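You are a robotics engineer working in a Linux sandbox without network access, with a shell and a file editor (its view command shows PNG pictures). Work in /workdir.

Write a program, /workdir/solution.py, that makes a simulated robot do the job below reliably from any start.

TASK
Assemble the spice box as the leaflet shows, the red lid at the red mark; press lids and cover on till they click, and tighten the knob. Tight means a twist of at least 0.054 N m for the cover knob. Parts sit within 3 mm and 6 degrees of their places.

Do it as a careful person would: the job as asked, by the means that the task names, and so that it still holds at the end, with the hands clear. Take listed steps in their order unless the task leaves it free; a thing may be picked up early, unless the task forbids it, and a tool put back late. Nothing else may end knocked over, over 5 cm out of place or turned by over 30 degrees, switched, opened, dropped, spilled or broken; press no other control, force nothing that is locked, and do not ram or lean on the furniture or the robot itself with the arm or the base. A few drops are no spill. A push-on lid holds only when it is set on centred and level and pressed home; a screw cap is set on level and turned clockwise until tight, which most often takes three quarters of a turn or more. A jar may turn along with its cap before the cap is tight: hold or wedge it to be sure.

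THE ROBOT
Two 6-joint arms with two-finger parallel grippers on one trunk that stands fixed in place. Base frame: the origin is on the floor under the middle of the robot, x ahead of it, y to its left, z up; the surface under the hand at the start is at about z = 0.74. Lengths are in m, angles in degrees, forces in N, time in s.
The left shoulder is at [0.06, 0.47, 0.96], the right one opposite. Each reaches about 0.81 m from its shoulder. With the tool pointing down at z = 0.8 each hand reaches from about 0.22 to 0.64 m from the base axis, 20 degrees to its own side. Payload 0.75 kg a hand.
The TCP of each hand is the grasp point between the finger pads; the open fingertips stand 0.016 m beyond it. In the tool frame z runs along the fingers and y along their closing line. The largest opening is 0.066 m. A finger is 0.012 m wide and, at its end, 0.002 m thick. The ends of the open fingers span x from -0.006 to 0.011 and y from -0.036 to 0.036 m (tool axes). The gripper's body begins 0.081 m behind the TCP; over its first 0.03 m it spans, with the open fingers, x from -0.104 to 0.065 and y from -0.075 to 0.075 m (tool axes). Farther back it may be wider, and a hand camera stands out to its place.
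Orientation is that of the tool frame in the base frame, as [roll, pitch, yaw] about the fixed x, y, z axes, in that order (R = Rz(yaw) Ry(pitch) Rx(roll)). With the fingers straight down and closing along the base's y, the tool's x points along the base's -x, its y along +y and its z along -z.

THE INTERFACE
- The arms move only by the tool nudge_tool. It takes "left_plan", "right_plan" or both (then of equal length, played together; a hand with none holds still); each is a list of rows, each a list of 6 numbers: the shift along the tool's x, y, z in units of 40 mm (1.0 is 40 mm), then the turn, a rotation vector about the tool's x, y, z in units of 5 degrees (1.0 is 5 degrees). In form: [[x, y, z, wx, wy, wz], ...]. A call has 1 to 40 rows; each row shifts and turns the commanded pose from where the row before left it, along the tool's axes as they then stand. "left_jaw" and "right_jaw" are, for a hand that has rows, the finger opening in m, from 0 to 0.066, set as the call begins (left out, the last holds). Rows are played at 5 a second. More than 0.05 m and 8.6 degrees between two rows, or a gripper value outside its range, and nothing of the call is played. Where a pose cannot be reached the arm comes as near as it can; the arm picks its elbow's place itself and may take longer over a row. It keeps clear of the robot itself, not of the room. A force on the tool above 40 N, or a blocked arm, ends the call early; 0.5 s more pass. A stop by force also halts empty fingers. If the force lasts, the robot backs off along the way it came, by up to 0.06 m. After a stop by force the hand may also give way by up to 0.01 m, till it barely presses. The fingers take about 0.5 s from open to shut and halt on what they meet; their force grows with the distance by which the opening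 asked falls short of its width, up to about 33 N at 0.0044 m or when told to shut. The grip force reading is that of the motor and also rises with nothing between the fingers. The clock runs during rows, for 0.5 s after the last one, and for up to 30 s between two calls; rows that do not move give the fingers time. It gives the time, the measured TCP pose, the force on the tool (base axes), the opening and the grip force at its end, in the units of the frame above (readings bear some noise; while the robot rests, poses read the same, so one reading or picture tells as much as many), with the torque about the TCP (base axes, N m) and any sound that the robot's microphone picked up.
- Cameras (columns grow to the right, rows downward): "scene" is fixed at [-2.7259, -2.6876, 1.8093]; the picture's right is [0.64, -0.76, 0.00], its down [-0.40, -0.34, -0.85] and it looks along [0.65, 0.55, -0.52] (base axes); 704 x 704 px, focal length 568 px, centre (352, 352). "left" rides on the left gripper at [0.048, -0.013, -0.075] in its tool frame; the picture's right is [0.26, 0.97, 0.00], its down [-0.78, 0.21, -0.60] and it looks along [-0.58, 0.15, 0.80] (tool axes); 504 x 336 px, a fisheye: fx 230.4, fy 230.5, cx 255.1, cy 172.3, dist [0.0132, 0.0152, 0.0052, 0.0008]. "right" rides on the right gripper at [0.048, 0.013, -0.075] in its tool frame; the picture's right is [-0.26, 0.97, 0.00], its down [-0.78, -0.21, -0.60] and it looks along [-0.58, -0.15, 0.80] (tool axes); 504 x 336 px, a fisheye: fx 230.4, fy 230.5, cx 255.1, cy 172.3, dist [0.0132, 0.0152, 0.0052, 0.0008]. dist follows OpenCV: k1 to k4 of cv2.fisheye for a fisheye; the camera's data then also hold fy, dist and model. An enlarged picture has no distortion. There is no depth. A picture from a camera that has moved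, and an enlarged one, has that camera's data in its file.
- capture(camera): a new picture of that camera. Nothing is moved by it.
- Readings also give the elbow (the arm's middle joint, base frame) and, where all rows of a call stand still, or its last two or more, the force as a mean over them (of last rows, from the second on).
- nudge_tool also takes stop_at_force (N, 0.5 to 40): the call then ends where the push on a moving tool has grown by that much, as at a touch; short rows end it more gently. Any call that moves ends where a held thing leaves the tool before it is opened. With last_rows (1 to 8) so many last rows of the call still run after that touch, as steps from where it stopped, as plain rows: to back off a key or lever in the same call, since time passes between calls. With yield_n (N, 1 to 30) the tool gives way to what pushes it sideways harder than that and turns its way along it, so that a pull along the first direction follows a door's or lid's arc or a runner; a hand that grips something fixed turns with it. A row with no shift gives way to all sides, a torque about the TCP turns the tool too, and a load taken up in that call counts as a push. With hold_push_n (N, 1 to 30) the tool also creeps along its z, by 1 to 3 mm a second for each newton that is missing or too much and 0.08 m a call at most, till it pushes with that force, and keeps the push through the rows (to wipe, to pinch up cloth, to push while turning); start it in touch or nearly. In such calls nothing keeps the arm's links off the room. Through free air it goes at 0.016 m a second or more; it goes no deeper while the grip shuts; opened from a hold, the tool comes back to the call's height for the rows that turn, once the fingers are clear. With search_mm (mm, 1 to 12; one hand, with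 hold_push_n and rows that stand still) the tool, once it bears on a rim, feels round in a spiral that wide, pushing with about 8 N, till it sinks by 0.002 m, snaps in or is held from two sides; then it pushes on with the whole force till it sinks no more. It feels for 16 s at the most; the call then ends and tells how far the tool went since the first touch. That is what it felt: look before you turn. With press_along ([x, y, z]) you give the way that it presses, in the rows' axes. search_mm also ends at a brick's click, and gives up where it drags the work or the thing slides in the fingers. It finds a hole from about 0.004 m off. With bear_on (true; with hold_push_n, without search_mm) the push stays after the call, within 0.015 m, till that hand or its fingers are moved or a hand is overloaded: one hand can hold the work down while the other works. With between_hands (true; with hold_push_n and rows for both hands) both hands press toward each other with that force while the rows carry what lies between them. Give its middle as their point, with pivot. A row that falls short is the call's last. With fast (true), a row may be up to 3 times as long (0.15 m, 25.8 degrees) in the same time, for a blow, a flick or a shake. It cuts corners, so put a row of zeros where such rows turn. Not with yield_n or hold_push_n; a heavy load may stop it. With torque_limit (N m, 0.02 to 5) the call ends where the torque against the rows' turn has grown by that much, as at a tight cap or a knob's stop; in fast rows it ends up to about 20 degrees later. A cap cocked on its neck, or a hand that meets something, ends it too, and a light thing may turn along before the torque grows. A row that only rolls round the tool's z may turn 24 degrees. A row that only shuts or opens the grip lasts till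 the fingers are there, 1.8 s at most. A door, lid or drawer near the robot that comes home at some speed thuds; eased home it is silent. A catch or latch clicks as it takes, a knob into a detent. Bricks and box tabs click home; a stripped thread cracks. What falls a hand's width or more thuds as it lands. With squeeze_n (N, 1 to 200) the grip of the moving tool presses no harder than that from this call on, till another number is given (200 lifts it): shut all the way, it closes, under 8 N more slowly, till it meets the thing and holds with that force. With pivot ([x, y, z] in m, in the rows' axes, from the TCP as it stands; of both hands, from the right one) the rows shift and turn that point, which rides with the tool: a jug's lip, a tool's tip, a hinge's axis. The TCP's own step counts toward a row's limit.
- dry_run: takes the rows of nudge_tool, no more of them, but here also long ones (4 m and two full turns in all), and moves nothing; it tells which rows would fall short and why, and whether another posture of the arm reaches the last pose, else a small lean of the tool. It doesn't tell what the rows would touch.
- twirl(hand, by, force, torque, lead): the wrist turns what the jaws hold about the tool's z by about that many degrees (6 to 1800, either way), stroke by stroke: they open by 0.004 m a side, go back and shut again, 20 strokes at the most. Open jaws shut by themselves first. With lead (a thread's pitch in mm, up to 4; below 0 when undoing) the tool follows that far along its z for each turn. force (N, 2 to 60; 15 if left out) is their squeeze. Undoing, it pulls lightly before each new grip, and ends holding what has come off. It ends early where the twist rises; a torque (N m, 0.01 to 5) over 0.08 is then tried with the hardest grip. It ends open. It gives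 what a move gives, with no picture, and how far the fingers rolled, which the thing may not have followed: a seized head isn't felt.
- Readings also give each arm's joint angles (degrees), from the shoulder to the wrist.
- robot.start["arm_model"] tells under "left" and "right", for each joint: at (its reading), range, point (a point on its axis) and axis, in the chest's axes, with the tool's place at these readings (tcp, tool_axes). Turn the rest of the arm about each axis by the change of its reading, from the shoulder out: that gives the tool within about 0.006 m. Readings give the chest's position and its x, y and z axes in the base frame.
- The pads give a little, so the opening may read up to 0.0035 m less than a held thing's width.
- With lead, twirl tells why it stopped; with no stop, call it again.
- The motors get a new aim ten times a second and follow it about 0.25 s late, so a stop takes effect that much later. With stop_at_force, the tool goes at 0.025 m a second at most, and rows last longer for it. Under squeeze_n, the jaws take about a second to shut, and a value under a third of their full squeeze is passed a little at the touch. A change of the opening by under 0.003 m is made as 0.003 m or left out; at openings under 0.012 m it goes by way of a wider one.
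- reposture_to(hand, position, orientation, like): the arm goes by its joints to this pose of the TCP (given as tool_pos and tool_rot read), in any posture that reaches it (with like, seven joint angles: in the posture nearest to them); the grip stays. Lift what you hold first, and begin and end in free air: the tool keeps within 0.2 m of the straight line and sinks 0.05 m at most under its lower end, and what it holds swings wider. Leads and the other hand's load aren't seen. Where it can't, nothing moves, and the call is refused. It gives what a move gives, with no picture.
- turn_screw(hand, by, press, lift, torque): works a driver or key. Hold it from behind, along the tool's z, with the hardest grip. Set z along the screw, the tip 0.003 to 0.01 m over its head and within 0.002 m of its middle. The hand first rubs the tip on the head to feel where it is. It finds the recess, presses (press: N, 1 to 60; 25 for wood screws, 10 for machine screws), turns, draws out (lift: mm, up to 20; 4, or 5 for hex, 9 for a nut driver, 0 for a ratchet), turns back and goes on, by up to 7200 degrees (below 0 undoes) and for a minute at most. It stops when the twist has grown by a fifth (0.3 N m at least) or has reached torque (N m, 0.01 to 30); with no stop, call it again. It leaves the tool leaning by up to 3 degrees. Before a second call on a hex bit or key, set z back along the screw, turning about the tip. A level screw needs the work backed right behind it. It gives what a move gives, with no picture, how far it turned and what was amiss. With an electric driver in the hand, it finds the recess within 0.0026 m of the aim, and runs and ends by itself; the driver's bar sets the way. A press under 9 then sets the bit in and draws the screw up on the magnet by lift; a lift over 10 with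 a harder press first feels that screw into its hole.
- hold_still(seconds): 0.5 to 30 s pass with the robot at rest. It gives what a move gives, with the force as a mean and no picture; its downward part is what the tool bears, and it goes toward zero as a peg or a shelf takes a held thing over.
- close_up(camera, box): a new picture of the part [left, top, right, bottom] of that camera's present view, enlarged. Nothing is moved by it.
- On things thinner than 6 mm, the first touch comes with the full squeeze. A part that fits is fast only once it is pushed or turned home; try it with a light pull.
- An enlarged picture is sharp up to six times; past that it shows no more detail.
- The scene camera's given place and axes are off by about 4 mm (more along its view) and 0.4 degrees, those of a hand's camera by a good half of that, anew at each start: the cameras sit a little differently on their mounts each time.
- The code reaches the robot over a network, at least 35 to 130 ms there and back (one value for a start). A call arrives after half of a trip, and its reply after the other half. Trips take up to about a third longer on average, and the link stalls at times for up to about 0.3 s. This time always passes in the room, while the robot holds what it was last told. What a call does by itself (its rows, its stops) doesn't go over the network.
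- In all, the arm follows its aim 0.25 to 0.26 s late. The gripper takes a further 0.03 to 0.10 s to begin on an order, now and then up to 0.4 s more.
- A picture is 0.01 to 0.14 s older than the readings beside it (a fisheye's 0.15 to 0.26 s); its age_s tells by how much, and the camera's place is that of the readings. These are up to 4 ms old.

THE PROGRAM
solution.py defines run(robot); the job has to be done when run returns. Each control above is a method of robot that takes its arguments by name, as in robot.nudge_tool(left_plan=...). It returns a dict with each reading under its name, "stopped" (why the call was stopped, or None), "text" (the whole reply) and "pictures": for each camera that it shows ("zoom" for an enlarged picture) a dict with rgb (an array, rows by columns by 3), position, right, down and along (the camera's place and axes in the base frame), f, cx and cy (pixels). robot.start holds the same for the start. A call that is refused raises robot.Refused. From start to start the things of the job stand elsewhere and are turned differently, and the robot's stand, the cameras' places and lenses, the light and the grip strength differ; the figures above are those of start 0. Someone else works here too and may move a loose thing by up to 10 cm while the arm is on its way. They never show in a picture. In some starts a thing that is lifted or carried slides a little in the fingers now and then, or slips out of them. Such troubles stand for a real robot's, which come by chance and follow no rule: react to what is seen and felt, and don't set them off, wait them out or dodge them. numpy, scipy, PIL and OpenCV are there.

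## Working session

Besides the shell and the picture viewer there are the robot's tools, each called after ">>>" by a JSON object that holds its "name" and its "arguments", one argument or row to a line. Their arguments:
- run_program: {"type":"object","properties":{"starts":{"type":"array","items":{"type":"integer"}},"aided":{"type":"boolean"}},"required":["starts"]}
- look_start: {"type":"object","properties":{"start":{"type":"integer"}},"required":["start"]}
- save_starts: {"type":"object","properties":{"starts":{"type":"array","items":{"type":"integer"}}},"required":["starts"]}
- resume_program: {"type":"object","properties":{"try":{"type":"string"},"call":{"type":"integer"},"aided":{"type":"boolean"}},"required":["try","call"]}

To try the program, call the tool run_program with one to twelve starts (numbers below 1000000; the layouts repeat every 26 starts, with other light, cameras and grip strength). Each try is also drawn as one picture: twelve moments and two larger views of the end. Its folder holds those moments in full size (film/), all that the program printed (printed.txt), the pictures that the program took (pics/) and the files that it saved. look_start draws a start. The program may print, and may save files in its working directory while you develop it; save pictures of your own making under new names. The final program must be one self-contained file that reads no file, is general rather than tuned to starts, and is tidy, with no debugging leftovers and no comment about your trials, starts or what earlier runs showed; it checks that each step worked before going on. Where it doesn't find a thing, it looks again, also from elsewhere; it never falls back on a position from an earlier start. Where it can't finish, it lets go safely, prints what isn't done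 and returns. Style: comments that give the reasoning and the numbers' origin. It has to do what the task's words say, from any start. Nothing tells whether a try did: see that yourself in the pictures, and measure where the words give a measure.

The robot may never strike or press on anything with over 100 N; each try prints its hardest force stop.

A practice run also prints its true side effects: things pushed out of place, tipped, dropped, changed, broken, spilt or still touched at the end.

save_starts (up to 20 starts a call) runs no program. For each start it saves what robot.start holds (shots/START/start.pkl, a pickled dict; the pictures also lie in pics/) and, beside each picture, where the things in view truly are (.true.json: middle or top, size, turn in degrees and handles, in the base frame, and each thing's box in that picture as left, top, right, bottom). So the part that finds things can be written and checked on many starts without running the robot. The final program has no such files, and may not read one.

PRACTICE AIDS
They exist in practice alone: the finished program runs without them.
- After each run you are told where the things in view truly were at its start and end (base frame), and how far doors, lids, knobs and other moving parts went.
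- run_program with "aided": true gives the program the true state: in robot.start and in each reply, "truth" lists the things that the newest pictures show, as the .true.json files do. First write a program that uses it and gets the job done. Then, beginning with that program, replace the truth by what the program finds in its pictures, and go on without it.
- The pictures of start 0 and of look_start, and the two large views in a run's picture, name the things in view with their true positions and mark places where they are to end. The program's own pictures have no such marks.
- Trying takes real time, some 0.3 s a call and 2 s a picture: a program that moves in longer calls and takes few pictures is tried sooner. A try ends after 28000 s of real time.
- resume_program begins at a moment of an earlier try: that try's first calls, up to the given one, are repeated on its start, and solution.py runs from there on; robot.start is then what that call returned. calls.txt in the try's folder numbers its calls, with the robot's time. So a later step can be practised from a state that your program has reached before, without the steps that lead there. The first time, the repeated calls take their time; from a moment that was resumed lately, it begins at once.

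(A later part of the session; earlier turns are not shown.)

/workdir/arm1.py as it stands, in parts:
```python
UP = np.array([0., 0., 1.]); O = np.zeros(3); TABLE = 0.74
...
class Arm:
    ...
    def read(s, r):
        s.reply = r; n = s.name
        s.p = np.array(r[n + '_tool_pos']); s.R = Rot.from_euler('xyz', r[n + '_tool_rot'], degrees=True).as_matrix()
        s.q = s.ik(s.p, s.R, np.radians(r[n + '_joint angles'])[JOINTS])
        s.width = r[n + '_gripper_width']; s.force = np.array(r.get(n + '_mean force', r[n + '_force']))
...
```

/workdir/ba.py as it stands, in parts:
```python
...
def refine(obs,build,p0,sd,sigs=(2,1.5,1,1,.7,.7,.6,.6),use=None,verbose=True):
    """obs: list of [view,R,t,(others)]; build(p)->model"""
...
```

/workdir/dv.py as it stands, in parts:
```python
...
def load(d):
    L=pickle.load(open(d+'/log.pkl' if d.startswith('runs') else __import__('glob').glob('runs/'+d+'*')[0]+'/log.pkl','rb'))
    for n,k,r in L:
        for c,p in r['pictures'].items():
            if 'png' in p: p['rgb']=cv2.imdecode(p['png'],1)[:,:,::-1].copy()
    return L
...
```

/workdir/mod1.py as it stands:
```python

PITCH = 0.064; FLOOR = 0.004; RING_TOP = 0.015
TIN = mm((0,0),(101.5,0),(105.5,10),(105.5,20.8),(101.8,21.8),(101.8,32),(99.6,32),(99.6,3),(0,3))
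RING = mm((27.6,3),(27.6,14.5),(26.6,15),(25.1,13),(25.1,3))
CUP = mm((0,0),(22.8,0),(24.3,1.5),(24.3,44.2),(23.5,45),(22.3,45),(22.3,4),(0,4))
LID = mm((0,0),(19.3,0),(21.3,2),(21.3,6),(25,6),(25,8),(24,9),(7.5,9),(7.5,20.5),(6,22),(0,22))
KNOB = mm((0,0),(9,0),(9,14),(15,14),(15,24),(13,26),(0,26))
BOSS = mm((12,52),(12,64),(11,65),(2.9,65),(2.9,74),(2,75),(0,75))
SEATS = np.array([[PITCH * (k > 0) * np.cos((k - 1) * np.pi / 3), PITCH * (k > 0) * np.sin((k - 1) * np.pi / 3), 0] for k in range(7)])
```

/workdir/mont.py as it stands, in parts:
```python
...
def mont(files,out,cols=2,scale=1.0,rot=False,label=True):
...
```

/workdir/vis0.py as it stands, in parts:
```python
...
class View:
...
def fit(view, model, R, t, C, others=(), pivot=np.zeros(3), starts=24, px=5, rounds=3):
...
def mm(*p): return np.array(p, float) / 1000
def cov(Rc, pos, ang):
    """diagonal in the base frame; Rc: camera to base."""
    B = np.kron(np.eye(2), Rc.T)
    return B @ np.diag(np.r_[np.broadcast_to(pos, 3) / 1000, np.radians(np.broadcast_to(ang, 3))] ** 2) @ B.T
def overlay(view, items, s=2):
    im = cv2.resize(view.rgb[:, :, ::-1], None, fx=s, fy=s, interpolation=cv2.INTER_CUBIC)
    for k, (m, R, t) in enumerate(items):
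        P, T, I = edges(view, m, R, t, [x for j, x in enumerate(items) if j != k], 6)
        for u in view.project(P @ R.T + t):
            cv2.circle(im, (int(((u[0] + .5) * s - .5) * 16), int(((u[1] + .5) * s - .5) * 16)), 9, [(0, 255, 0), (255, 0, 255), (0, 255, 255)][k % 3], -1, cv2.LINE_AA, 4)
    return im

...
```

```bash
cd /workdir && cat lib1.py e.py logw.py dv.py; cat o.sh mk.sh
```

```text
np.set_printoptions(suppress=True,linewidth=150,precision=2,floatmode='fixed',sign=' ')
TR={}
def truth(robot,name,near=None):
    for n,k,r in robot.log:
        if 'truth' in r:
            names={o['name'] for o in r['truth']}
            for nm in names: TR[nm]=[o for o in r['truth'] if o['name']==nm]
    L=TR[name]
    return L if near is None else min(L,key=lambda o:norm(np.array(o['centre'][:2])-near[:2]))
def foot(o): return np.array([*o['centre'][:2],o['foot_top_z'][0]])
NSHOT=[0]
def shot(view,items):
    cv2.imwrite('o%03d.jpg'%NSHOT[0],overlay(view,items,1)[::-1,::-1]);NSHOT[0]+=1
def locate(a,view,model,X,Ro,pos,ang,pivot,others=(),starts=32):
    Rc,tc=a.camera()
    R,t,hit,C=fit(view,model,Rc.T@Ro,Rc.T@(X-tc),cov(Rc,pos,ang),others,pivot*UP,starts)
    a.E=swing(Rc@R[:,2],UP)@a.E
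    Rc,tc=a.camera()
    0 and print('  L %.2f'%hit,'moved',(Rc@t+tc-X)*1000,'E',np.degrees(angle_of(a.E)))
    return Rc@t+tc,Rc@R,(model,R,t)
TIP=np.array([.0034,0,.0164])
def pick(a,prof,X,tilt,grip_z,turn=0,opening=.066):
    R=a.ori(X,tilt,turn);top=prof[:,1].max();m=[(prof,O)]
    at=lambda h:X+h*UP-R@TIP
    a.goto((a.p+[0,0,max(0,.88-a.p[2])],a.E@a.R),(at(.125),R),(at(top+.035),R),jaw=opening)
    v=a.look(X+top/2*UP,.06);X,_,it=locate(a,v,m,X,np.eye(3),5,1.5,top);shot(v,[it])
    a.approach(at(top+.008),R,.02,gain=.8)
    v=a.look(X+top/2*UP,.045);X,_,it=locate(a,v,m,X,np.eye(3),2,1,top,starts=12);shot(v,[it])
    a.sink(at(grip_z),R,step=.005);print(' pick err',(a.p-at(grip_z))*1000)
    a.grip(0.);print(' gripped',a.width,a.reply[a.name+'_grasp_force'])
    Rc,tc=a.camera();held=[m,Rc.T,Rc.T@(X-tc)]
    a.goto((a.p+.02*UP,R),step=.01)
    inhand(a,held,a.look(a.p,.05),top,3,3)
    a.goto((a.p+.07*UP,R))
    return held
def inhand(a,held,v,top,pos,ang):
    R,t,hit,C=fit(v,held[0],held[1],held[2],cov(np.eye(3),pos,ang),(),top*UP,16)
    Rc,tc=a.camera()
    0 and print('  inhand hit %.2f'%hit,'moved',a.cam_R@(t-held[2])*1000,'axis',np.degrees(Rc@R[:,2])[:2],'w',a.width)
    held[1:]=R,t
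def held_pose(a,held,X,Rwant):
    axis=a.cam_R@held[1][:,2];R=swing(Rwant@axis,UP)@Rwant
    return X-R@(a.cam_t+a.cam_R@held[2]),R
def show(a,b,X,radius):
    for dz in (0.,-.05):
        c=X+[0,.17 if b.name=='left' else -.17,dz+.0]
        # camera of b level with the part
        sg=1 if b.name=='left' else -1
        R=yawed(-sg*np.pi/2)@rotvec([0,-np.radians(55-dz*200),0])@DOWN
        p=c-R@b.cam_t
        b.robot.reposture_to(hand=b.name,position=[float(x) for x in p],orientation=[float(x) for x in Rot.from_matrix(R).as_euler('xyz',degrees=True)]) if 0 else b.move((p,R))
        b.look(X,radius)
def park(a):
    p=a.shoulder+[.3,0,0];a.move((a.p+[0,0,max(0,.9-a.p[2])],a.R),(p,a.ori(p,0)))
def need_tilt(a,X,z):
    for tilt in range(0,60):
        R=a.ori(X,tilt);w=np.array([X[0],X[1],z])-R@TIP-.2*R[:,2]
        if norm(w-a.shoulder)<.58: return tilt
    return 60

class Tin: pass
def hover(a,held,tin,off,entry,tilt,pivot,high=.03,shift=O):
    for i in range(5):
        S=tin.X+tin.R@off+shift;h=entry+(high if i==0 else .004);pose=held_pose(a,held,S+h*UP,a.ori(S,tilt))
        if i==0: a.goto((a.p+[0,0,max(0,pose[0][2]+.02-a.p[2])],a.E@a.R),(pose[0]+.02*UP,pose[1]),pose)
        else: a.approach(*pose,.016,gain=.8 if i==1 else .4)
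        v=a.look(S+(entry+.01)*UP,.11);inhand(a,held,v,pivot,1,1)
        tin.X,tin.R,it=locate(a,v,tin.model,tin.X,tin.R,4 if i==0 else 1.5,1.5 if i==0 else .7,.02,[held],starts=24 if i==0 else 6)
        Rc,tc=a.camera();rel=Rc@held[2]+tc-tin.X-tin.R@off-shift;print(' rel',rel*1000)
        if i and norm(rel[:2])<.001: break
    shot(v,[it,held])
def relook(a,held,tin,off,pivot,z):
    v=a.look(tin.X+tin.R@off+z*UP,.11);inhand(a,held,v,pivot,1,1)
    tin.X,tin.R,it=locate(a,v,tin.model,tin.X,tin.R,1.5,.7,.02,[held],starts=6);shot(v,[it,held])
    Rc,tc=a.camera();print(' now rel',(Rc@held[2]+tc-tin.X-tin.R@off)*1000)
def put_cup(a,tin,X,seat):
    tilt=max(need_tilt(a,X,.78),need_tilt(a,tin.X+tin.R@SEATS[seat],.78));print('CUP',X,'tilt',tilt)
    held=pick(a,CUP,X,tilt,.033)
    hover(a,held,tin,SEATS[seat],RING_TOP,tilt,.045,.04)
    S=tin.X+tin.R@SEATS[seat];a.sink(*held_pose(a,held,S+FLOOR*UP,a.ori(S,tilt)))
    relook(a,held,tin,SEATS[seat],.045,.03)
    a.grip(.055);a.goto((a.p+.05*UP,a.E@a.R),step=.01)
    tin.model=tin.model+[(CUP,SEATS[seat]+FLOOR*UP)]
def setup(robot):
    A={h:Arm(robot,h) for h in ('right','left')}
    for a in A.values(): park(a);a.calibrate()
    o=truth(robot,'spice tin')[0];tin=Tin();tin.X=foot(o);tin.R=yawed(np.radians(o['yaw']-90));tin.model=[(TIN,O)]+[(RING,s) for s in SEATS]
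    return A['left'],A['right'],tin

def put_lid(A,tin,name,seat):
    X=foot(truth(A[0].robot,name+' cup lid')[0]);off=SEATS[seat]
    need=lambda a:max(need_tilt(a,X,.76),need_tilt(a,tin.X+tin.R@off,.80))
    a=min(A,key=need);tilt=need(a);print('LID',name,X,a.name,'tilt',tilt)
    for b in A:
        if b is not a and norm(b.p-b.shoulder)>.32: park(b)
    held=pick(a,LID,X,tilt,.012,opening=.04)
    hover(a,held,tin,off,.049,tilt,.01,.025)
    S=tin.X+tin.R@off;pose=held_pose(a,held,S+.044*UP,a.ori(S,tilt))
    for push in (8,18,28,38):
        r=a.sink(*pose,push,rest=3);print('push',push,'err',(a.p-pose[0])*1000,'F',a.force)
        if 'snap' in r['text'] or r['stopped']: break
    if not r['stopped']: a.sink(*pose)
    a.grip(.03);a.goto((a.p+.05*UP,a.E@a.R),step=.01);a.look(S+.04*UP,.11)
    tin.model=tin.model+[(LID,off+.043*UP)]
def run(robot):
    a,b,tin=setup(robot)
    p=np.array([.42,-.28,.95]);b.move((p,b.ori(p,10)));b.look()
    X=np.array([.543,-.269,.74]);tilt=need_tilt(b,X,.76);print('KNOB',tilt)
    held=pick(b,KNOB,X,tilt,.016,opening=.05)
    p=np.array([.42,-.12,.99]);b.goto((p,b.ori(p,tilt)));show(b,a,b.p+[0,0,-.015],.025);park(a)
    pose=held_pose(b,held,X+.002*UP,b.ori(X,tilt));b.goto((pose[0]+.12*UP,pose[1]),(pose[0]+.03*UP,pose[1]));b.approach(*pose);b.grip(.05);park(b)
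    cups=sorted([foot(o) for o in truth(robot,'spice cup')],key=lambda c:c[0])
    for X,seat in zip(cups,(0,6,1,5,2,4,3)): put_cup(a,tin,X,seat)
    for name,seat in (('white',5),('black',4),('green',3),('orange',0),('blue',6),('yellow',2),('red',1)): put_lid((a,b),tin,name,seat)
    park(a);park(b)
    for c in ((.40,-.26,.83),(.33,-.22,.83)): pass
    p=np.array([.35,-.28,.97]);b.move((p,b.ori(p,0)));b.look();print('MARK',robot.n)
    X=foot(truth(robot,'clear cover')[0]);tilt=max(need_tilt(b,X,.80),need_tilt(b,tin.X,.82));print('COVER',X,tilt)
    b.look(X+.03*UP,.12)
    held=pick(b,BOSS,X,tilt,.055,opening=.05)
    b.look();b.look(b.p-.04*UP,.14)
    p=np.array([.42,-.18,1.0]);b.goto((p,b.ori(p,tilt)));show(b,a,b.p+[0,0,-.04],.12);a.look(b.p+[0,.1,-.06],.03);a.look(b.p+[.1,0,-.05],.04);a.look(b.p,.03)

# ---- development wrapper: logs every call ----
import pickle as _pk, re as _re
class _Log:
    def __init__(s, robot):
        s._r = robot; s.start = robot.start; s.Refused = robot.Refused; s.log = []; s.n = 0
        s._add('start', {}, robot.start)
    def _add(s, name, k, r):
        d = {a: b for a, b in r.items() if a != 'pictures'}
        d['pictures'] = {c: {a: b for a, b in p.items() if a != 'rgb'} for c, p in r.get('pictures', {}).items()}
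        for c, p in r.get('pictures', {}).items():
            if name != 'start' or c != 'scene':
                d['pictures'][c]['png'] = cv2.imencode('.jpg', p['rgb'][:, :, ::-1], [1, 97])[1]
                p['n'] = s.n
        s.log.append((name, k, d))
    def __getattr__(s, name):
        f = getattr(s._r, name)
        def g(**k):
            r = f(**k); s.n += 1
            s._add(name, k, r)
            ex = [l for l in r['text'].split('\n') if not _re.match(r'(clock|left_|right_|chest|\w+ joints allow|[\d.]+ times|picture)', l) and l.strip()]
            ex = [l for l in ex if l != 'taken']
            if ex or r.get('stopped'): print('   #%d %s:' % (s.n, name), r.get('stopped'), '|', ' / '.join(ex)[:600])
            return r
        return g
_run = run
def run(robot):
    L = _Log(robot)
    import sys, traceback
    out = sys.stdout; sys.stdout = open('out.txt', 'w')
    try: _run(L)
    except Exception: traceback.print_exc(file=sys.stdout); print(traceback.format_exc()[-500:], file=out)
    finally:
        sys.stdout.close(); sys.stdout = out
        _pk.dump(L.log, open('log.pkl', 'wb'))
        print(open('out.txt').read()[-200:])
import numpy as np, cv2, pickle
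from scipy.spatial.transform import Rotation as Rot
np.set_printoptions(suppress=True,linewidth=160,precision=4)
def load(d):
    L=pickle.load(open(d+'/log.pkl' if d.startswith('runs') else __import__('glob').glob('runs/'+d+'*')[0]+'/log.pkl','rb'))
    for n,k,r in L:
        for c,p in r['pictures'].items():
            if 'png' in p: p['rgb']=cv2.imdecode(p['png'],1)[:,:,::-1].copy()
    return L
def camR(p):
    M=np.array([p['right'],p['down'],p['along']]).T
    u,s,v=np.linalg.svd(M);return u@v
def proj(p,X):
    X=np.asarray(X,float)
    if 'dist' in p:
        r=np.hypot(X[...,0],X[...,1])+1e-12;t=np.arctan2(r,X[...,2]);k=p['dist'];t2=t*t
        d=t*(1+t2*(k[0]+t2*(k[1]+t2*(k[2]+t2*k[3]))))/r
        return np.stack([p['cx']-.5+p['f']*d*X[...,0],p['cy']-.5+p['fy']*d*X[...,1]],-1)
    return np.stack([p['cx']-.5+p['f']*X[...,0]/X[...,2],p['cy']-.5+p['f']*X[...,1]/X[...,2]],-1)
def circ(c,r,n=72):
    a=np.linspace(0,2*np.pi,n,endpoint=False)
    return np.array(c)+r*np.stack([np.cos(a),np.sin(a),0*a],1)
def draw(im,p,R,t,X,col,s=1):
    uv=proj(p,(X-t)@R)
    for u in uv:
        if abs(u).max()<5000: cv2.circle(im,(int(round(((u[0]+.5)*s-.5)*16)),int(round(((u[1]+.5)*s-.5)*16))),10,col,-1,cv2.LINE_AA,4)
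cat runs/$1*/out.txt | sed 's/  */ /g' | tr '\n' ';' | sed 's/;\([A-Z][A-Z][A-Z]\)/\n\1/g; s/nudge_tool: None | //g; s/\[ /[/g'
cat vis0.py arm1.py mod1.py lib1.py e.py logw.py > solution.py && python3 -c "import solution"
```

View /workdir/start0/pics/000_right.png

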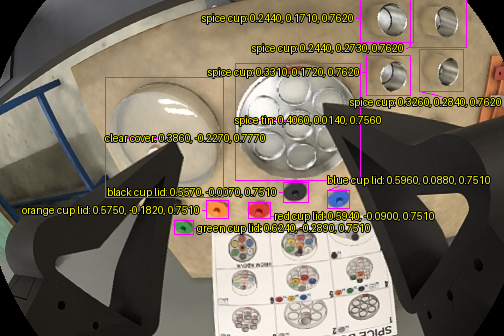

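View /workdir/start0/pics/000_left.png

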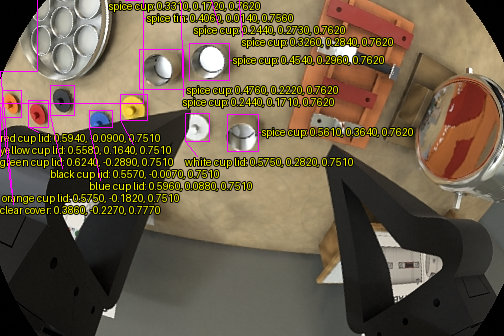

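```bash
cd /workdir && ls runs | tail -5; ls runs/017*/ | head -30; sh o.sh 017 | tail -4; cat ba.py mont.py; python3 -c "
import json,glob
for f in sorted(glob.glob('shots/0/**/*.true.json',recursive=True)):
    print(f)
    for o in json.load(open(f)) if isinstance(json.load(open(f)),list) else json.load(open(f)).get('things',[]): print('  ',{k:v for k,v in o.items() if k!='box'})
" | cut -c1-260 | head -50
```

```text
013_start0
014_start0
015_start0
016_start0
017_start0
calls.txt
film
film.png
log.pkl
o000.jpg
o001.jpg
o002.jpg
o003.jpg
o004.jpg
o005.jpg
o006.jpg
o007.jpg
o008.jpg
o009.jpg
o010.jpg
o011.jpg
o012.jpg
o013.jpg
o014.jpg
o015.jpg
o016.jpg
o017.jpg
o018.jpg
o019.jpg
o020.jpg
o021.jpg
o022.jpg
o023.jpg
o024.jpg
o025.jpg
LID yellow [0.56 0.16 0.74] left tilt 8; pick err [-2.07 -2.62 -1.62]; gripped 0.0136 33.0; rel [3.25 -0.97 78.56]; rel [2.19 0.82 51.80]; rel [1.54 -0.27 56.07]; rel [0.65 0.19 54.84];push 8 err [-0.36 -0.53 0.24] F [-0.48 1.76 10.59];push 18 err [-0.46 -0.73 -0.06] F [0.54 0.70 16.54]; #315 heard: snap;push 28 err [-0.26 -0.33 -1.26] F [3.52 -4.38 22.74]
LID red [0.59 -0.09 0.74] right tilt 22; pick err [0.29 -3.41 -1.28]; gripped 0.0136 33.3; rel [-6.27 -5.56 78.03]; rel [1.20 -1.18 51.65]; rel [1.40 1.66 55.23]; rel [-0.86 -0.27 51.08];push 8 err [-0.51 -0.06 -0.18] F [0.93 0.94 8.63];push 18 err [-0.61 -0.26 -0.48] F [0.47 -0.47 15.55]; #340 heard: snap;push 28 err [-0.21 -0.66 -1.28] F [1.68 2.61 19.20]
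MARK 348
COVER [0.39 -0.23 0.74] 6; pick err [-1.73 2.15 -0.54]; gripped 0.0251 32.9;from dv import *
from vis0 import *
def refine(obs,build,p0,sd,sigs=(2,1.5,1,1,.7,.7,.6,.6),use=None,verbose=True):
    """obs: list of [view,R,t,(others)]; build(p)->model"""
    p=np.array(p0,float);sd=np.array(sd,float);obs=[list(o) for o in obs]
    for sig in sigs:
        m=build(p);H=np.diag(1/sd**2);g=(np.array(p0)-p)/sd**2;keep=[];hits=[]
        for o in obs:
            v,R,t=o[:3];P,T,I=edges(v,m,R,t,o[3] if len(o)>3 else ())
            k=(I%1000<100) if use is None else np.array([use(i//1000,i%1000) for i in I]);P,T,I=P[k],T[k],I[k]
            X=P@R.T+t;uv,nor,s,peak=profiles(v,X,T@R.T,6);J=jac(v,X,nor,t)
            K=np.exp(-s**2/2/sig**2);A=peak@K;d=(peak@(K*s))/(A+1e-6);w=A/(A+.3)/sig**2*.3
            off=np.array([m[j][1] for j in I//1000]);rad=unit((P-off)*[1,1,0]);S=[]
            def where(mm_):
                rz=np.array([mm_[i//1000][0][i%100] for i in I]);return np.array([mm_[j][1] for j in I//1000])+rad*rz[:,:1]+rz[:,1:]*[0,0,1]
            W0=where(m)
            for j in range(len(p)):
                q=p.copy();q[j]+=.01;S.append((((where(build(q))-W0)/.01)@R.T*J[:,:3]).sum(1))
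            S=np.array(S).T;Hi=np.linalg.inv((J.T*w)@J+np.eye(6)*1e2);B=(J.T*w)@S;b=(J.T*w)@d
            H+=(S.T*w)@S-B.T@Hi@B;g+=(S.T*w)@d-B.T@Hi@b;keep.append((Hi,B,b));hits.append((I,np.minimum(A,1),d))
        dp=1.5*np.linalg.solve(H,g);p+=dp
        for o,(Hi,B,b) in zip(obs,keep):
            x=Hi@(1.5*b-B@dp);o[2]=o[2]+x[:3];o[1]=rotvec(x[3:])@o[1]
    I,A,d=[np.concatenate(x) for x in zip(*hits)];I=np.minimum(I//1000,1)*1000+I%1000
    if verbose: print(p.round(2),'\n sd',np.sqrt(np.diag(np.linalg.inv(H))).round(2),'hit',A.mean().round(3),{int(i):round(float(A[I==i].mean()),2) for i in np.unique(I)})
    return p,obs
import sys,cv2,numpy as np
def mont(files,out,cols=2,scale=1.0,rot=False,label=True):
    ims=[]
    for f in files:
        im=cv2.imread(f) if isinstance(f,str) else f
        if rot: im=im[::-1,::-1].copy()
        if scale!=1: im=cv2.resize(im,None,fx=scale,fy=scale,interpolation=cv2.INTER_CUBIC if scale>1 else cv2.INTER_AREA)
        if label and isinstance(f,str): cv2.putText(im,f[-28:],(2,12),0,0.4,(0,255,255),1)
        ims.append(im)
    h=max(i.shape[0] for i in ims);w=max(i.shape[1] for i in ims)
    rows=(len(ims)+cols-1)//cols
    M=np.zeros((rows*h,cols*w,3),np.uint8)
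    for k,i in enumerate(ims): M[k//cols*h:k//cols*h+i.shape[0],k%cols*w:k%cols*w+i.shape[1]]=i
    cv2.imwrite(out,M)
if __name__=='__main__':
    mont(sys.argv[4:],sys.argv[1],int(sys.argv[2]),float(sys.argv[3]))
shots/0/pics/000_left.true.json
   {'name': 'spice tin', 'centre': [0.406, 0.014, 0.756], 'size': [0.211, 0.211, 0.032], 'yaw': -91.0, 'tilt': 0, 'foot_top_z': [0.74, 0.772]}
   {'name': 'spice cup', 'centre': [0.331, 0.172, 0.762], 'size': [0.049, 0.049, 0.045], 'yaw': 104.0, 'tilt': 0, 'foot_top_z': [0.74, 0.785]}
   {'name': 'spice cup', 'centre': [0.476, 0.222, 0.762], 'size': [0.049, 0.049, 0.045], 'yaw': 6.0, 'tilt': 0, 'foot_top_z': [0.74, 0.785]}
   {'name': 'spice cup', 'centre': [0.561, 0.364, 0.762], 'size': [0.049, 0.049, 0.045], 'yaw': -8.0, 'tilt': 0, 'foot_top_z': [0.74, 0.785]}
   {'name': 'spice cup', 'centre': [0.244, 0.273, 0.762], 'size': [0.049, 0.049, 0.045], 'yaw': -89.0, 'tilt': 0, 'foot_top_z': [0.74, 0.785]}
   {'name': 'spice cup', 'centre': [0.244, 0.171, 0.762], 'size': [0.049, 0.049, 0.045], 'yaw': 20.0, 'tilt': 0, 'foot_top_z': [0.74, 0.785]}
   {'name': 'spice cup', 'centre': [0.326, 0.284, 0.762], 'size': [0.049, 0.049, 0.045], 'yaw': 157.0, 'tilt': 0, 'foot_top_z': [0.74, 0.785]}
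   {'name': 'spice cup', 'centre': [0.454, 0.296, 0.762], 'size': [0.049, 0.049, 0.045], 'yaw': 158.0, 'tilt': 0, 'foot_top_z': [0.74, 0.785]}
   {'name': 'red cup lid', 'centre': [0.594, -0.09, 0.751], 'size': [0.05, 0.05, 0.022], 'yaw': -41.0, 'tilt': 0, 'foot_top_z': [0.74, 0.762]}
   {'name': 'yellow cup lid', 'centre': [0.558, 0.164, 0.751], 'size': [0.05, 0.05, 0.022], 'yaw': -93.0, 'tilt': 0, 'foot_top_z': [0.74, 0.762]}
   {'name': 'green cup lid', 'centre': [0.624, -0.289, 0.751], 'size': [0.05, 0.05, 0.022], 'yaw': -92.0, 'tilt': 0, 'foot_top_z': [0.74, 0.762]}
   {'name': 'black cup lid', 'centre': [0.557, -0.007, 0.751], 'size': [0.05, 0.05, 0.022], 'yaw': -91.0, 'tilt': 0, 'foot_top_z': [0.74, 0.762]}
   {'name': 'white cup lid', 'centre': [0.575, 0.282, 0.751], 'size': [0.05, 0.05, 0.022], 'yaw': -89.0, 'tilt': 0, 'foot_top_z': [0.74, 0.762]}
   {'name': 'blue cup lid', 'centre': [0.596, 0.088, 0.751], 'size': [0.05, 0.05, 0.022], 'yaw': -79.0, 'tilt': 0, 'foot_top_z': [0.74, 0.762]}
   {'name': 'orange cup lid', 'centre': [0.575, -0.182, 0.751], 'size': [0.05, 0.05, 0.022], 'yaw': -147.0, 'tilt': 0, 'foot_top_z': [0.74, 0.762]}
   {'name': 'clear cover', 'centre': [0.386, -0.227, 0.777], 'size': [0.212, 0.212, 0.075], 'yaw': -86.0, 'tilt': 0, 'foot_top_z': [0.74, 0.815]}
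shots/0/pics/000_right.true.json
   {'name': 'spice tin', 'centre': [0.406, 0.014, 0.756], 'size': [0.211, 0.211, 0.032], 'yaw': -91.0, 'tilt': 0, 'foot_top_z': [0.74, 0.772]}
   {'name': 'spice cup', 'centre': [0.331, 0.172, 0.762], 'size': [0.049, 0.049, 0.045], 'yaw': 104.0, 'tilt': 0, 'foot_top_z': [0.74, 0.785]}
   {'name': 'spice cup', 'centre': [0.476, 0.222, 0.762], 'size': [0.049, 0.049, 0.045], 'yaw': 6.0, 'tilt': 0, 'foot_top_z': [0.74, 0.785]}
   {'name': 'spice cup', 'centre': [0.561, 0.364, 0.762], 'size': [0.049, 0.049, 0.045], 'yaw': -8.0, 'tilt': 0, 'foot_top_z': [0.74, 0.785]}
   {'name': 'spice cup', 'centre': [0.244, 0.273, 0.762], 'size': [0.049, 0.049, 0.045], 'yaw': -89.0, 'tilt': 0, 'foot_top_z': [0.74, 0.785]}
   {'name': 'spice cup', 'centre': [0.244, 0.171, 0.762], 'size': [0.049, 0.049, 0.045], 'yaw': 20.0, 'tilt': 0, 'foot_top_z': [0.74, 0.785]}
   {'name': 'spice cup', 'centre': [0.326, 0.284, 0.762], 'size': [0.049, 0.049, 0.045], 'yaw': 157.0, 'tilt': 0, 'foot_top_z': [0.74, 0.785]}
   {'name': 'spice cup', 'centre': [0.454, 0.296, 0.762], 'size': [0.049, 0.049, 0.045], 'yaw': 158.0, 'tilt': 0, 'foot_top_z': [0.74, 0.785]}
   {'name': 'red cup lid', 'centre': [0.594, -0.09, 0.751], 'size': [0.05, 0.05, 0.022], 'yaw': -41.0, 'tilt': 0, 'foot_top_z': [0.74, 0.762]}
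   {'name': 'yellow cup lid', 'centre': [0.558, 0.164, 0.751], 'size': [0.05, 0.05, 0.022], 'yaw': -93.0, 'tilt': 0, 'foot_top_z': [0.74, 0.762]}
   {'name': 'green cup lid', 'centre': [0.624, -0.289, 0.751], 'size': [0.05, 0.05, 0.022], 'yaw': -92.0, 'tilt': 0, 'foot_top_z': [0.74, 0.762]}
   {'name': 'black cup lid', 'centre': [0.557, -0.007, 0.751], 'size': [0.05, 0.05, 0.022], 'yaw': -91.0, 'tilt': 0, 'foot_top_z': [0.74, 0.762]}
   {'name': 'white cup lid', 'centre': [0.575, 0.282, 0.751], 'size': [0.05, 0.05, 0.022], 'yaw': -89.0, 'tilt': 0, 'foot_top_z': [0.74, 0.762]}
   {'name': 'blue cup lid', 'centre': [0.596, 0.088, 0.751], 'size': [0.05, 0.05, 0.022], 'yaw': -79.0, 'tilt': 0, 'foot_top_z': [0.74, 0.762]}
   {'name': 'orange cup lid', 'centre': [0.575, -0.182, 0.751], 'size': [0.05, 0.05, 0.022], 'yaw': -147.0, 'tilt': 0, 'foot_top_z': [0.74, 0.762]}
   {'name': 'clear cover', 'centre': [0.386, -0.227, 0.777], 'size': [0.212, 0.212, 0.075], 'yaw': -86.0, 'tilt': 0, 'foot_top_z': [0.74, 0.815]}
shots/0/pics/000_scene.true.json
   {'name': 'spice tin', 'centre': [0.406, 0.014, 0.756], 'size': [0.211, 0.211, 0.032], 'yaw': -91.0, 'tilt': 0, 'foot_top_z': [0.74, 0.772]}
   {'name': 'spice cup', 'centre': [0.331, 0.172, 0.762], 'size': [0.049, 0.049, 0.045], 'yaw': 104.0, 'tilt': 0, 'foot_top_z': [0.74, 0.785]}
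   {'name': 'spice cup', 'centre': [0.476, 0.222, 0.762], 'size': [0.049, 0.049, 0.045], 'yaw': 6.0, 'tilt': 0, 'foot_top_z': [0.74, 0.785]}
   {'name': 'spice cup', 'centre': [0.561, 0.364, 0.762], 'size': [0.049, 0.049, 0.045], 'yaw': -8.0, 'tilt': 0, 'foot_top_z': [0.74, 0.785]}
   {'name': 'spice cup', 'centre': [0.244, 0.273, 0.762], 'size': [0.049, 0.049, 0.045], 'yaw': -89.0, 'tilt': 0, 'foot_top_z': [0.74, 0.785]}
   {'name': 'spice cup', 'centre': [0.244, 0.171, 0.762], 'size': [0.049, 0.049, 0.045], 'yaw': 20.0, 'tilt': 0, 'foot_top_z': [0.74, 0.785]}
   {'name': 'spice cup', 'centre': [0.326, 0.284, 0.762], 'size': [0.049, 0.049, 0.045], 'yaw': 157.0, 'tilt': 0, 'foot_top_z': [0.74, 0.785]}
   {'name': 'spice cup', 'centre': [0.454, 0.296, 0.762], 'size': [0.049, 0.049, 0.045], 'yaw': 158.0, 'tilt': 0, 'foot_top_z': [0.74, 0.785]}
   {'name': 'red cup lid', 'centre': [0.594, -0.09, 0.751], 'size': [0.05, 0.05, 0.022], 'yaw': -41.0, 'tilt': 0, 'foot_top_z': [0.74, 0.762]}
   {'name': 'yellow cup lid', 'centre': [0.558, 0.164, 0.751], 'size': [0.05, 0.05, 0.022], 'yaw': -93.0, 'tilt': 0, 'foot_top_z': [0.74, 0.762]}
   {'name': 'green cup lid', 'centre': [0.624, -0.289, 0.751], 'size': [0.05, 0.05, 0.022], 'yaw': -92.0, 'tilt': 0, 'foot_top_z': [0.74, 0.762]}
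   {'name': 'black cup lid', 'centre': [0.557, -0.007, 0.751], 'size': [0.05, 0.05, 0.022], 'yaw': -91.0, 'tilt': 0, 'foot_top_z': [0.74, 0.762]}
   {'name': 'white cup lid', 'centre': [0.575, 0.282, 0.751], 'size': [0.05, 0.05, 0.022], 'yaw': -89.0, 'tilt': 0, 'foot_top_z': [0.74, 0.762]}
   {'name': 'blue cup lid', 'centre': [0.596, 0.088, 0.751], 'size': [0.05, 0.05, 0.022], 'yaw': -79.0, 'tilt': 0, 'foot_top_z': [0.74, 0.762]}
   {'name': 'orange cup lid', 'centre': [0.575, -0.182, 0.751], 'size': [0.05, 0.05, 0.022], 'yaw': -147.0, 'tilt': 0, 'foot_top_z': [0.74, 0.762]}
```

```bash
cd /workdir && cat > t13.py <<'E'
from dv import *
from mont import mont
L=load('017')
ims=[]
for n in (348,349,351,353,357,359,360,363,364,365,366,367,368):
    if n>=len(L): continue
    nm,k,r=L[n]
    for c,p in r['pictures'].items():
        print(n,nm,c,p['rgb'].shape,p['f'],np.round(p['position'],3))
        im=p['rgb'][::-1,::-1,::-1].copy();im=cv2.resize(im,None,fx=500/im.shape[1],fy=500/im.shape[1],interpolation=cv2.INTER_AREA);cv2.putText(im,str(n),(4,14),0,.5,(0,255,255),1);ims.append(im)
mont(ims,'v/a.jpg',4)
E
python3 t13.py
```

```text
348 capture right (336, 504, 3) 230.4 [ 0.306 -0.295  1.042]
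349 close_up zoom (504, 504, 3) 507.2 [ 0.306 -0.295  1.042]
351 close_up zoom (504, 504, 3) 554.7 [ 0.338 -0.25   0.937]
353 close_up zoom (504, 504, 3) 666.7 [ 0.328 -0.25   0.918]
357 close_up zoom (504, 504, 3) 389.3 [ 0.326 -0.251  0.903]
359 capture right (336, 504, 3) 230.4 [ 0.324 -0.253  0.972]
360 close_up zoom (504, 504, 3) 266.8 [ 0.324 -0.252  0.972]
363 close_up zoom (504, 504, 3) 285.9 [ 0.426 -0.012  0.968]
365 close_up zoom (504, 504, 3) 301.8 [ 0.423 -0.008  0.91 ]
366 close_up zoom (504, 504, 3) 586.8 [ 0.423 -0.008  0.91 ]
367 close_up zoom (504, 504, 3) 1128.1 [ 0.423 -0.008  0.91 ]
368 close_up zoom (504, 504, 3) 1184.1 [ 0.423 -0.008  0.91 ]
```

View /workdir/v/a.jpg

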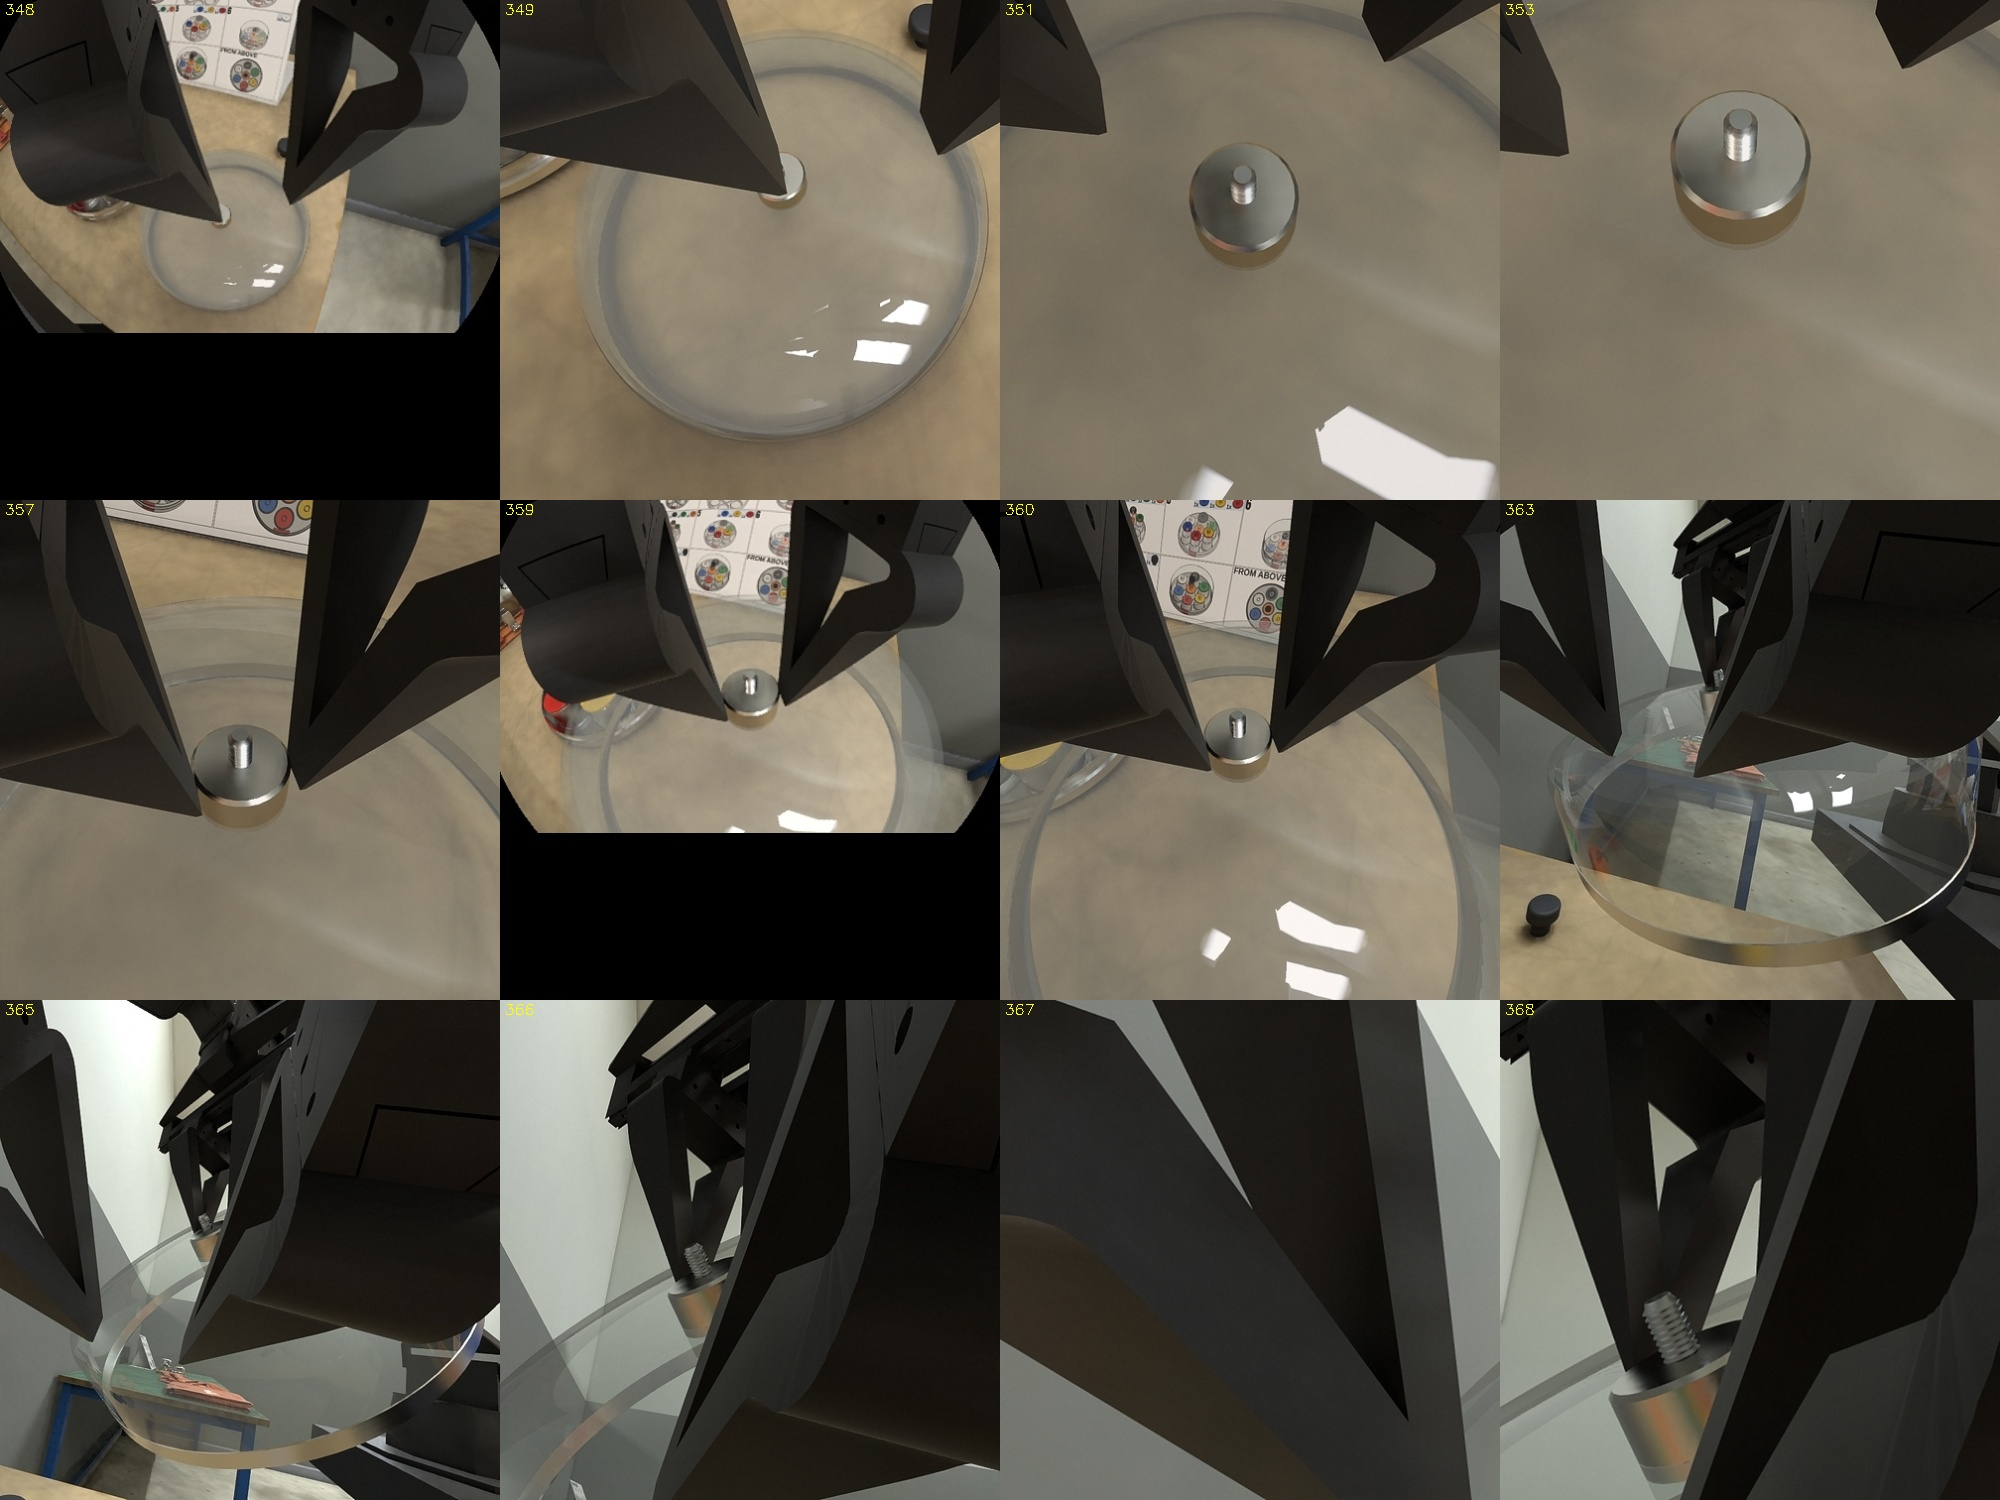

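```bash
cd /workdir && cat t7.py | head -20; cat > t14.py <<'E'
from ba import *
exec(open('arm1.py').read().split('class Arm')[0]);exec(open('mod1.py').read())
L=load('017')
def V(n):
    p=list(L[n][2]['pictures'].values())[0];v=View(p)
    g=cv2.GaussianBlur(v.rgb,(0,0),1);dark=(g.max(-1)<70)&(np.ptp(g,axis=-1)<25)
    dark=cv2.morphologyEx(dark.astype(np.uint8),cv2.MORPH_OPEN,np.ones((9,9),np.uint8))
    v.mask=cv2.dilate(dark,np.ones((7,7),np.uint8))==0
    return v
def build(p):
    rb,z0,z1,ch,rs,ri,h=p
    return [(mm((rb,z0),(rb,z1-ch),(rb-ch,z1),(rs,z1),(rs,74),(rs-.9,75),(0,75)),O),(mm((ri,0),(106,0),(106,h),(ri,h),(ri,0.01)),O)]
p=[13,52,65,1,3,103,8]
obs=[]
for n,X in ((349,[.386,-.227,.74]),(351,[.386,-.227,.74]),(353,[.386,-.227,.74]),(357,[.386,-.227,.76]),(359,[.386,-.227,.83]),(360,[.386,-.227,.83])):
    v=V(n);X=np.array(X)
    R,t,hit,C=fit(v,build(p),v.R.T,v.R.T@(X-v.t),cov(v.R,6,2),(),.06*UP,64)
    print(n,hit,v.R@t+v.t,np.degrees(v.R@R[:,2]));obs.append([v,R,t])
p,obs=refine(obs,build,p,[1,3,2,.5,.3,2,2])
from mont import mont
mont([overlay(o[0],[(build(p),o[1],o[2])],1.3)[::-1,::-1] for o in obs],'v/a.jpg',3)
for v,R,t in obs: print(v.R@t+v.t,np.degrees(v.R@R[:,2]))
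E
python3 t14.py
```

```text
from dv import *
from vis0 import *
from mont import mont
from scipy.optimize import least_squares
L=load('009')
def toolcam(i,h):
    r=[x for n,k,x in L[:i] if h+'_tool_pos' in x][-1]
    v=View(list(L[i][2]['pictures'].values())[0])
    R=Rot.from_euler('xyz',r[h+'_tool_rot'],degrees=True).as_matrix();p=np.array(r[h+'_tool_pos'])
    return v,R.T@v.R,R.T@(v.t-p),r[h+'_gripper_width']
if __name__=='__main__':
  V=[toolcam(i,'right') for i in (76,79,82,85,88)]
  print(V[0][1],V[0][2])
  obs={'-y+x':[(186,137),(159,145),(141,149),(89,162),(41,174)],'-y-x':[(203,189),(176,194),(160,197),(112,208),(66,218)],
     '+y+x':[(269,116),(299,109),(318,103),(374,89),(432,74)],'+y-x':[None,None,None,(381,147),(437,132)]}
  for k,o in obs.items():
    sg=-1 if k[0]=='-' else 1
    f=lambda x:np.concatenate([v.project((x+[0,sg*w/2,0]-t)@R)-u for (v,R,t,w),u in zip(V,o) if u])
    r=least_squares(f,[0,0,.016]);print(k,r.x*1000,abs(r.fun).max())
  # carve
349 0.2917994091833471 [ 0.3856 -0.233   0.7549] [ 2.8231  0.826  57.2202]
351 0.3886297148363162 [ 0.3858 -0.2302  0.7416] [-0.7744  0.2545 57.29  ]
353 0.5956249855923405 [ 0.3868 -0.229   0.7414] [-1.2655 -0.6928 57.2776]
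357 0.39934295293812916 [ 0.3786 -0.2324  0.7601] [ 0.7484 -0.4861 57.2888]
359 0.5209824589041537 [ 0.38   -0.2296  0.8295] [-1.2072 -0.4884 57.281 ]
360 0.4963385122945058 [ 0.3802 -0.2294  0.8298] [-1.3992 -0.548  57.2761]
[ 13.16  52.34  64.76   1.04   2.89 104.85  10.4 ] 
 sd [0.04 0.19 0.11 0.03 0.03 0.06 0.09] hit 0.44 {0: 0.6, 1: 0.66, 2: 0.63, 3: 0.49, 4: 0.42, 5: 0.54, 1000: 0.53, 1001: 0.37, 1002: 0.29, 1003: 0.23, 1004: 0.53}
[ 0.3869 -0.2327  0.7511] [ 3.4971  1.1186 57.178 ]
[ 0.3858 -0.2301  0.7402] [-0.1974  0.2918 57.2947]
[ 0.3864 -0.2291  0.7406] [-0.4984 -0.5148 57.2913]
[ 0.38   -0.2317  0.7576] [ 1.0215 -0.1729 57.2864]
[ 0.3813 -0.2291  0.8272] [-0.9069 -0.3834 57.2873]
[ 0.3816 -0.2288  0.8273] [-1.0725 -0.4243 57.2842]
```

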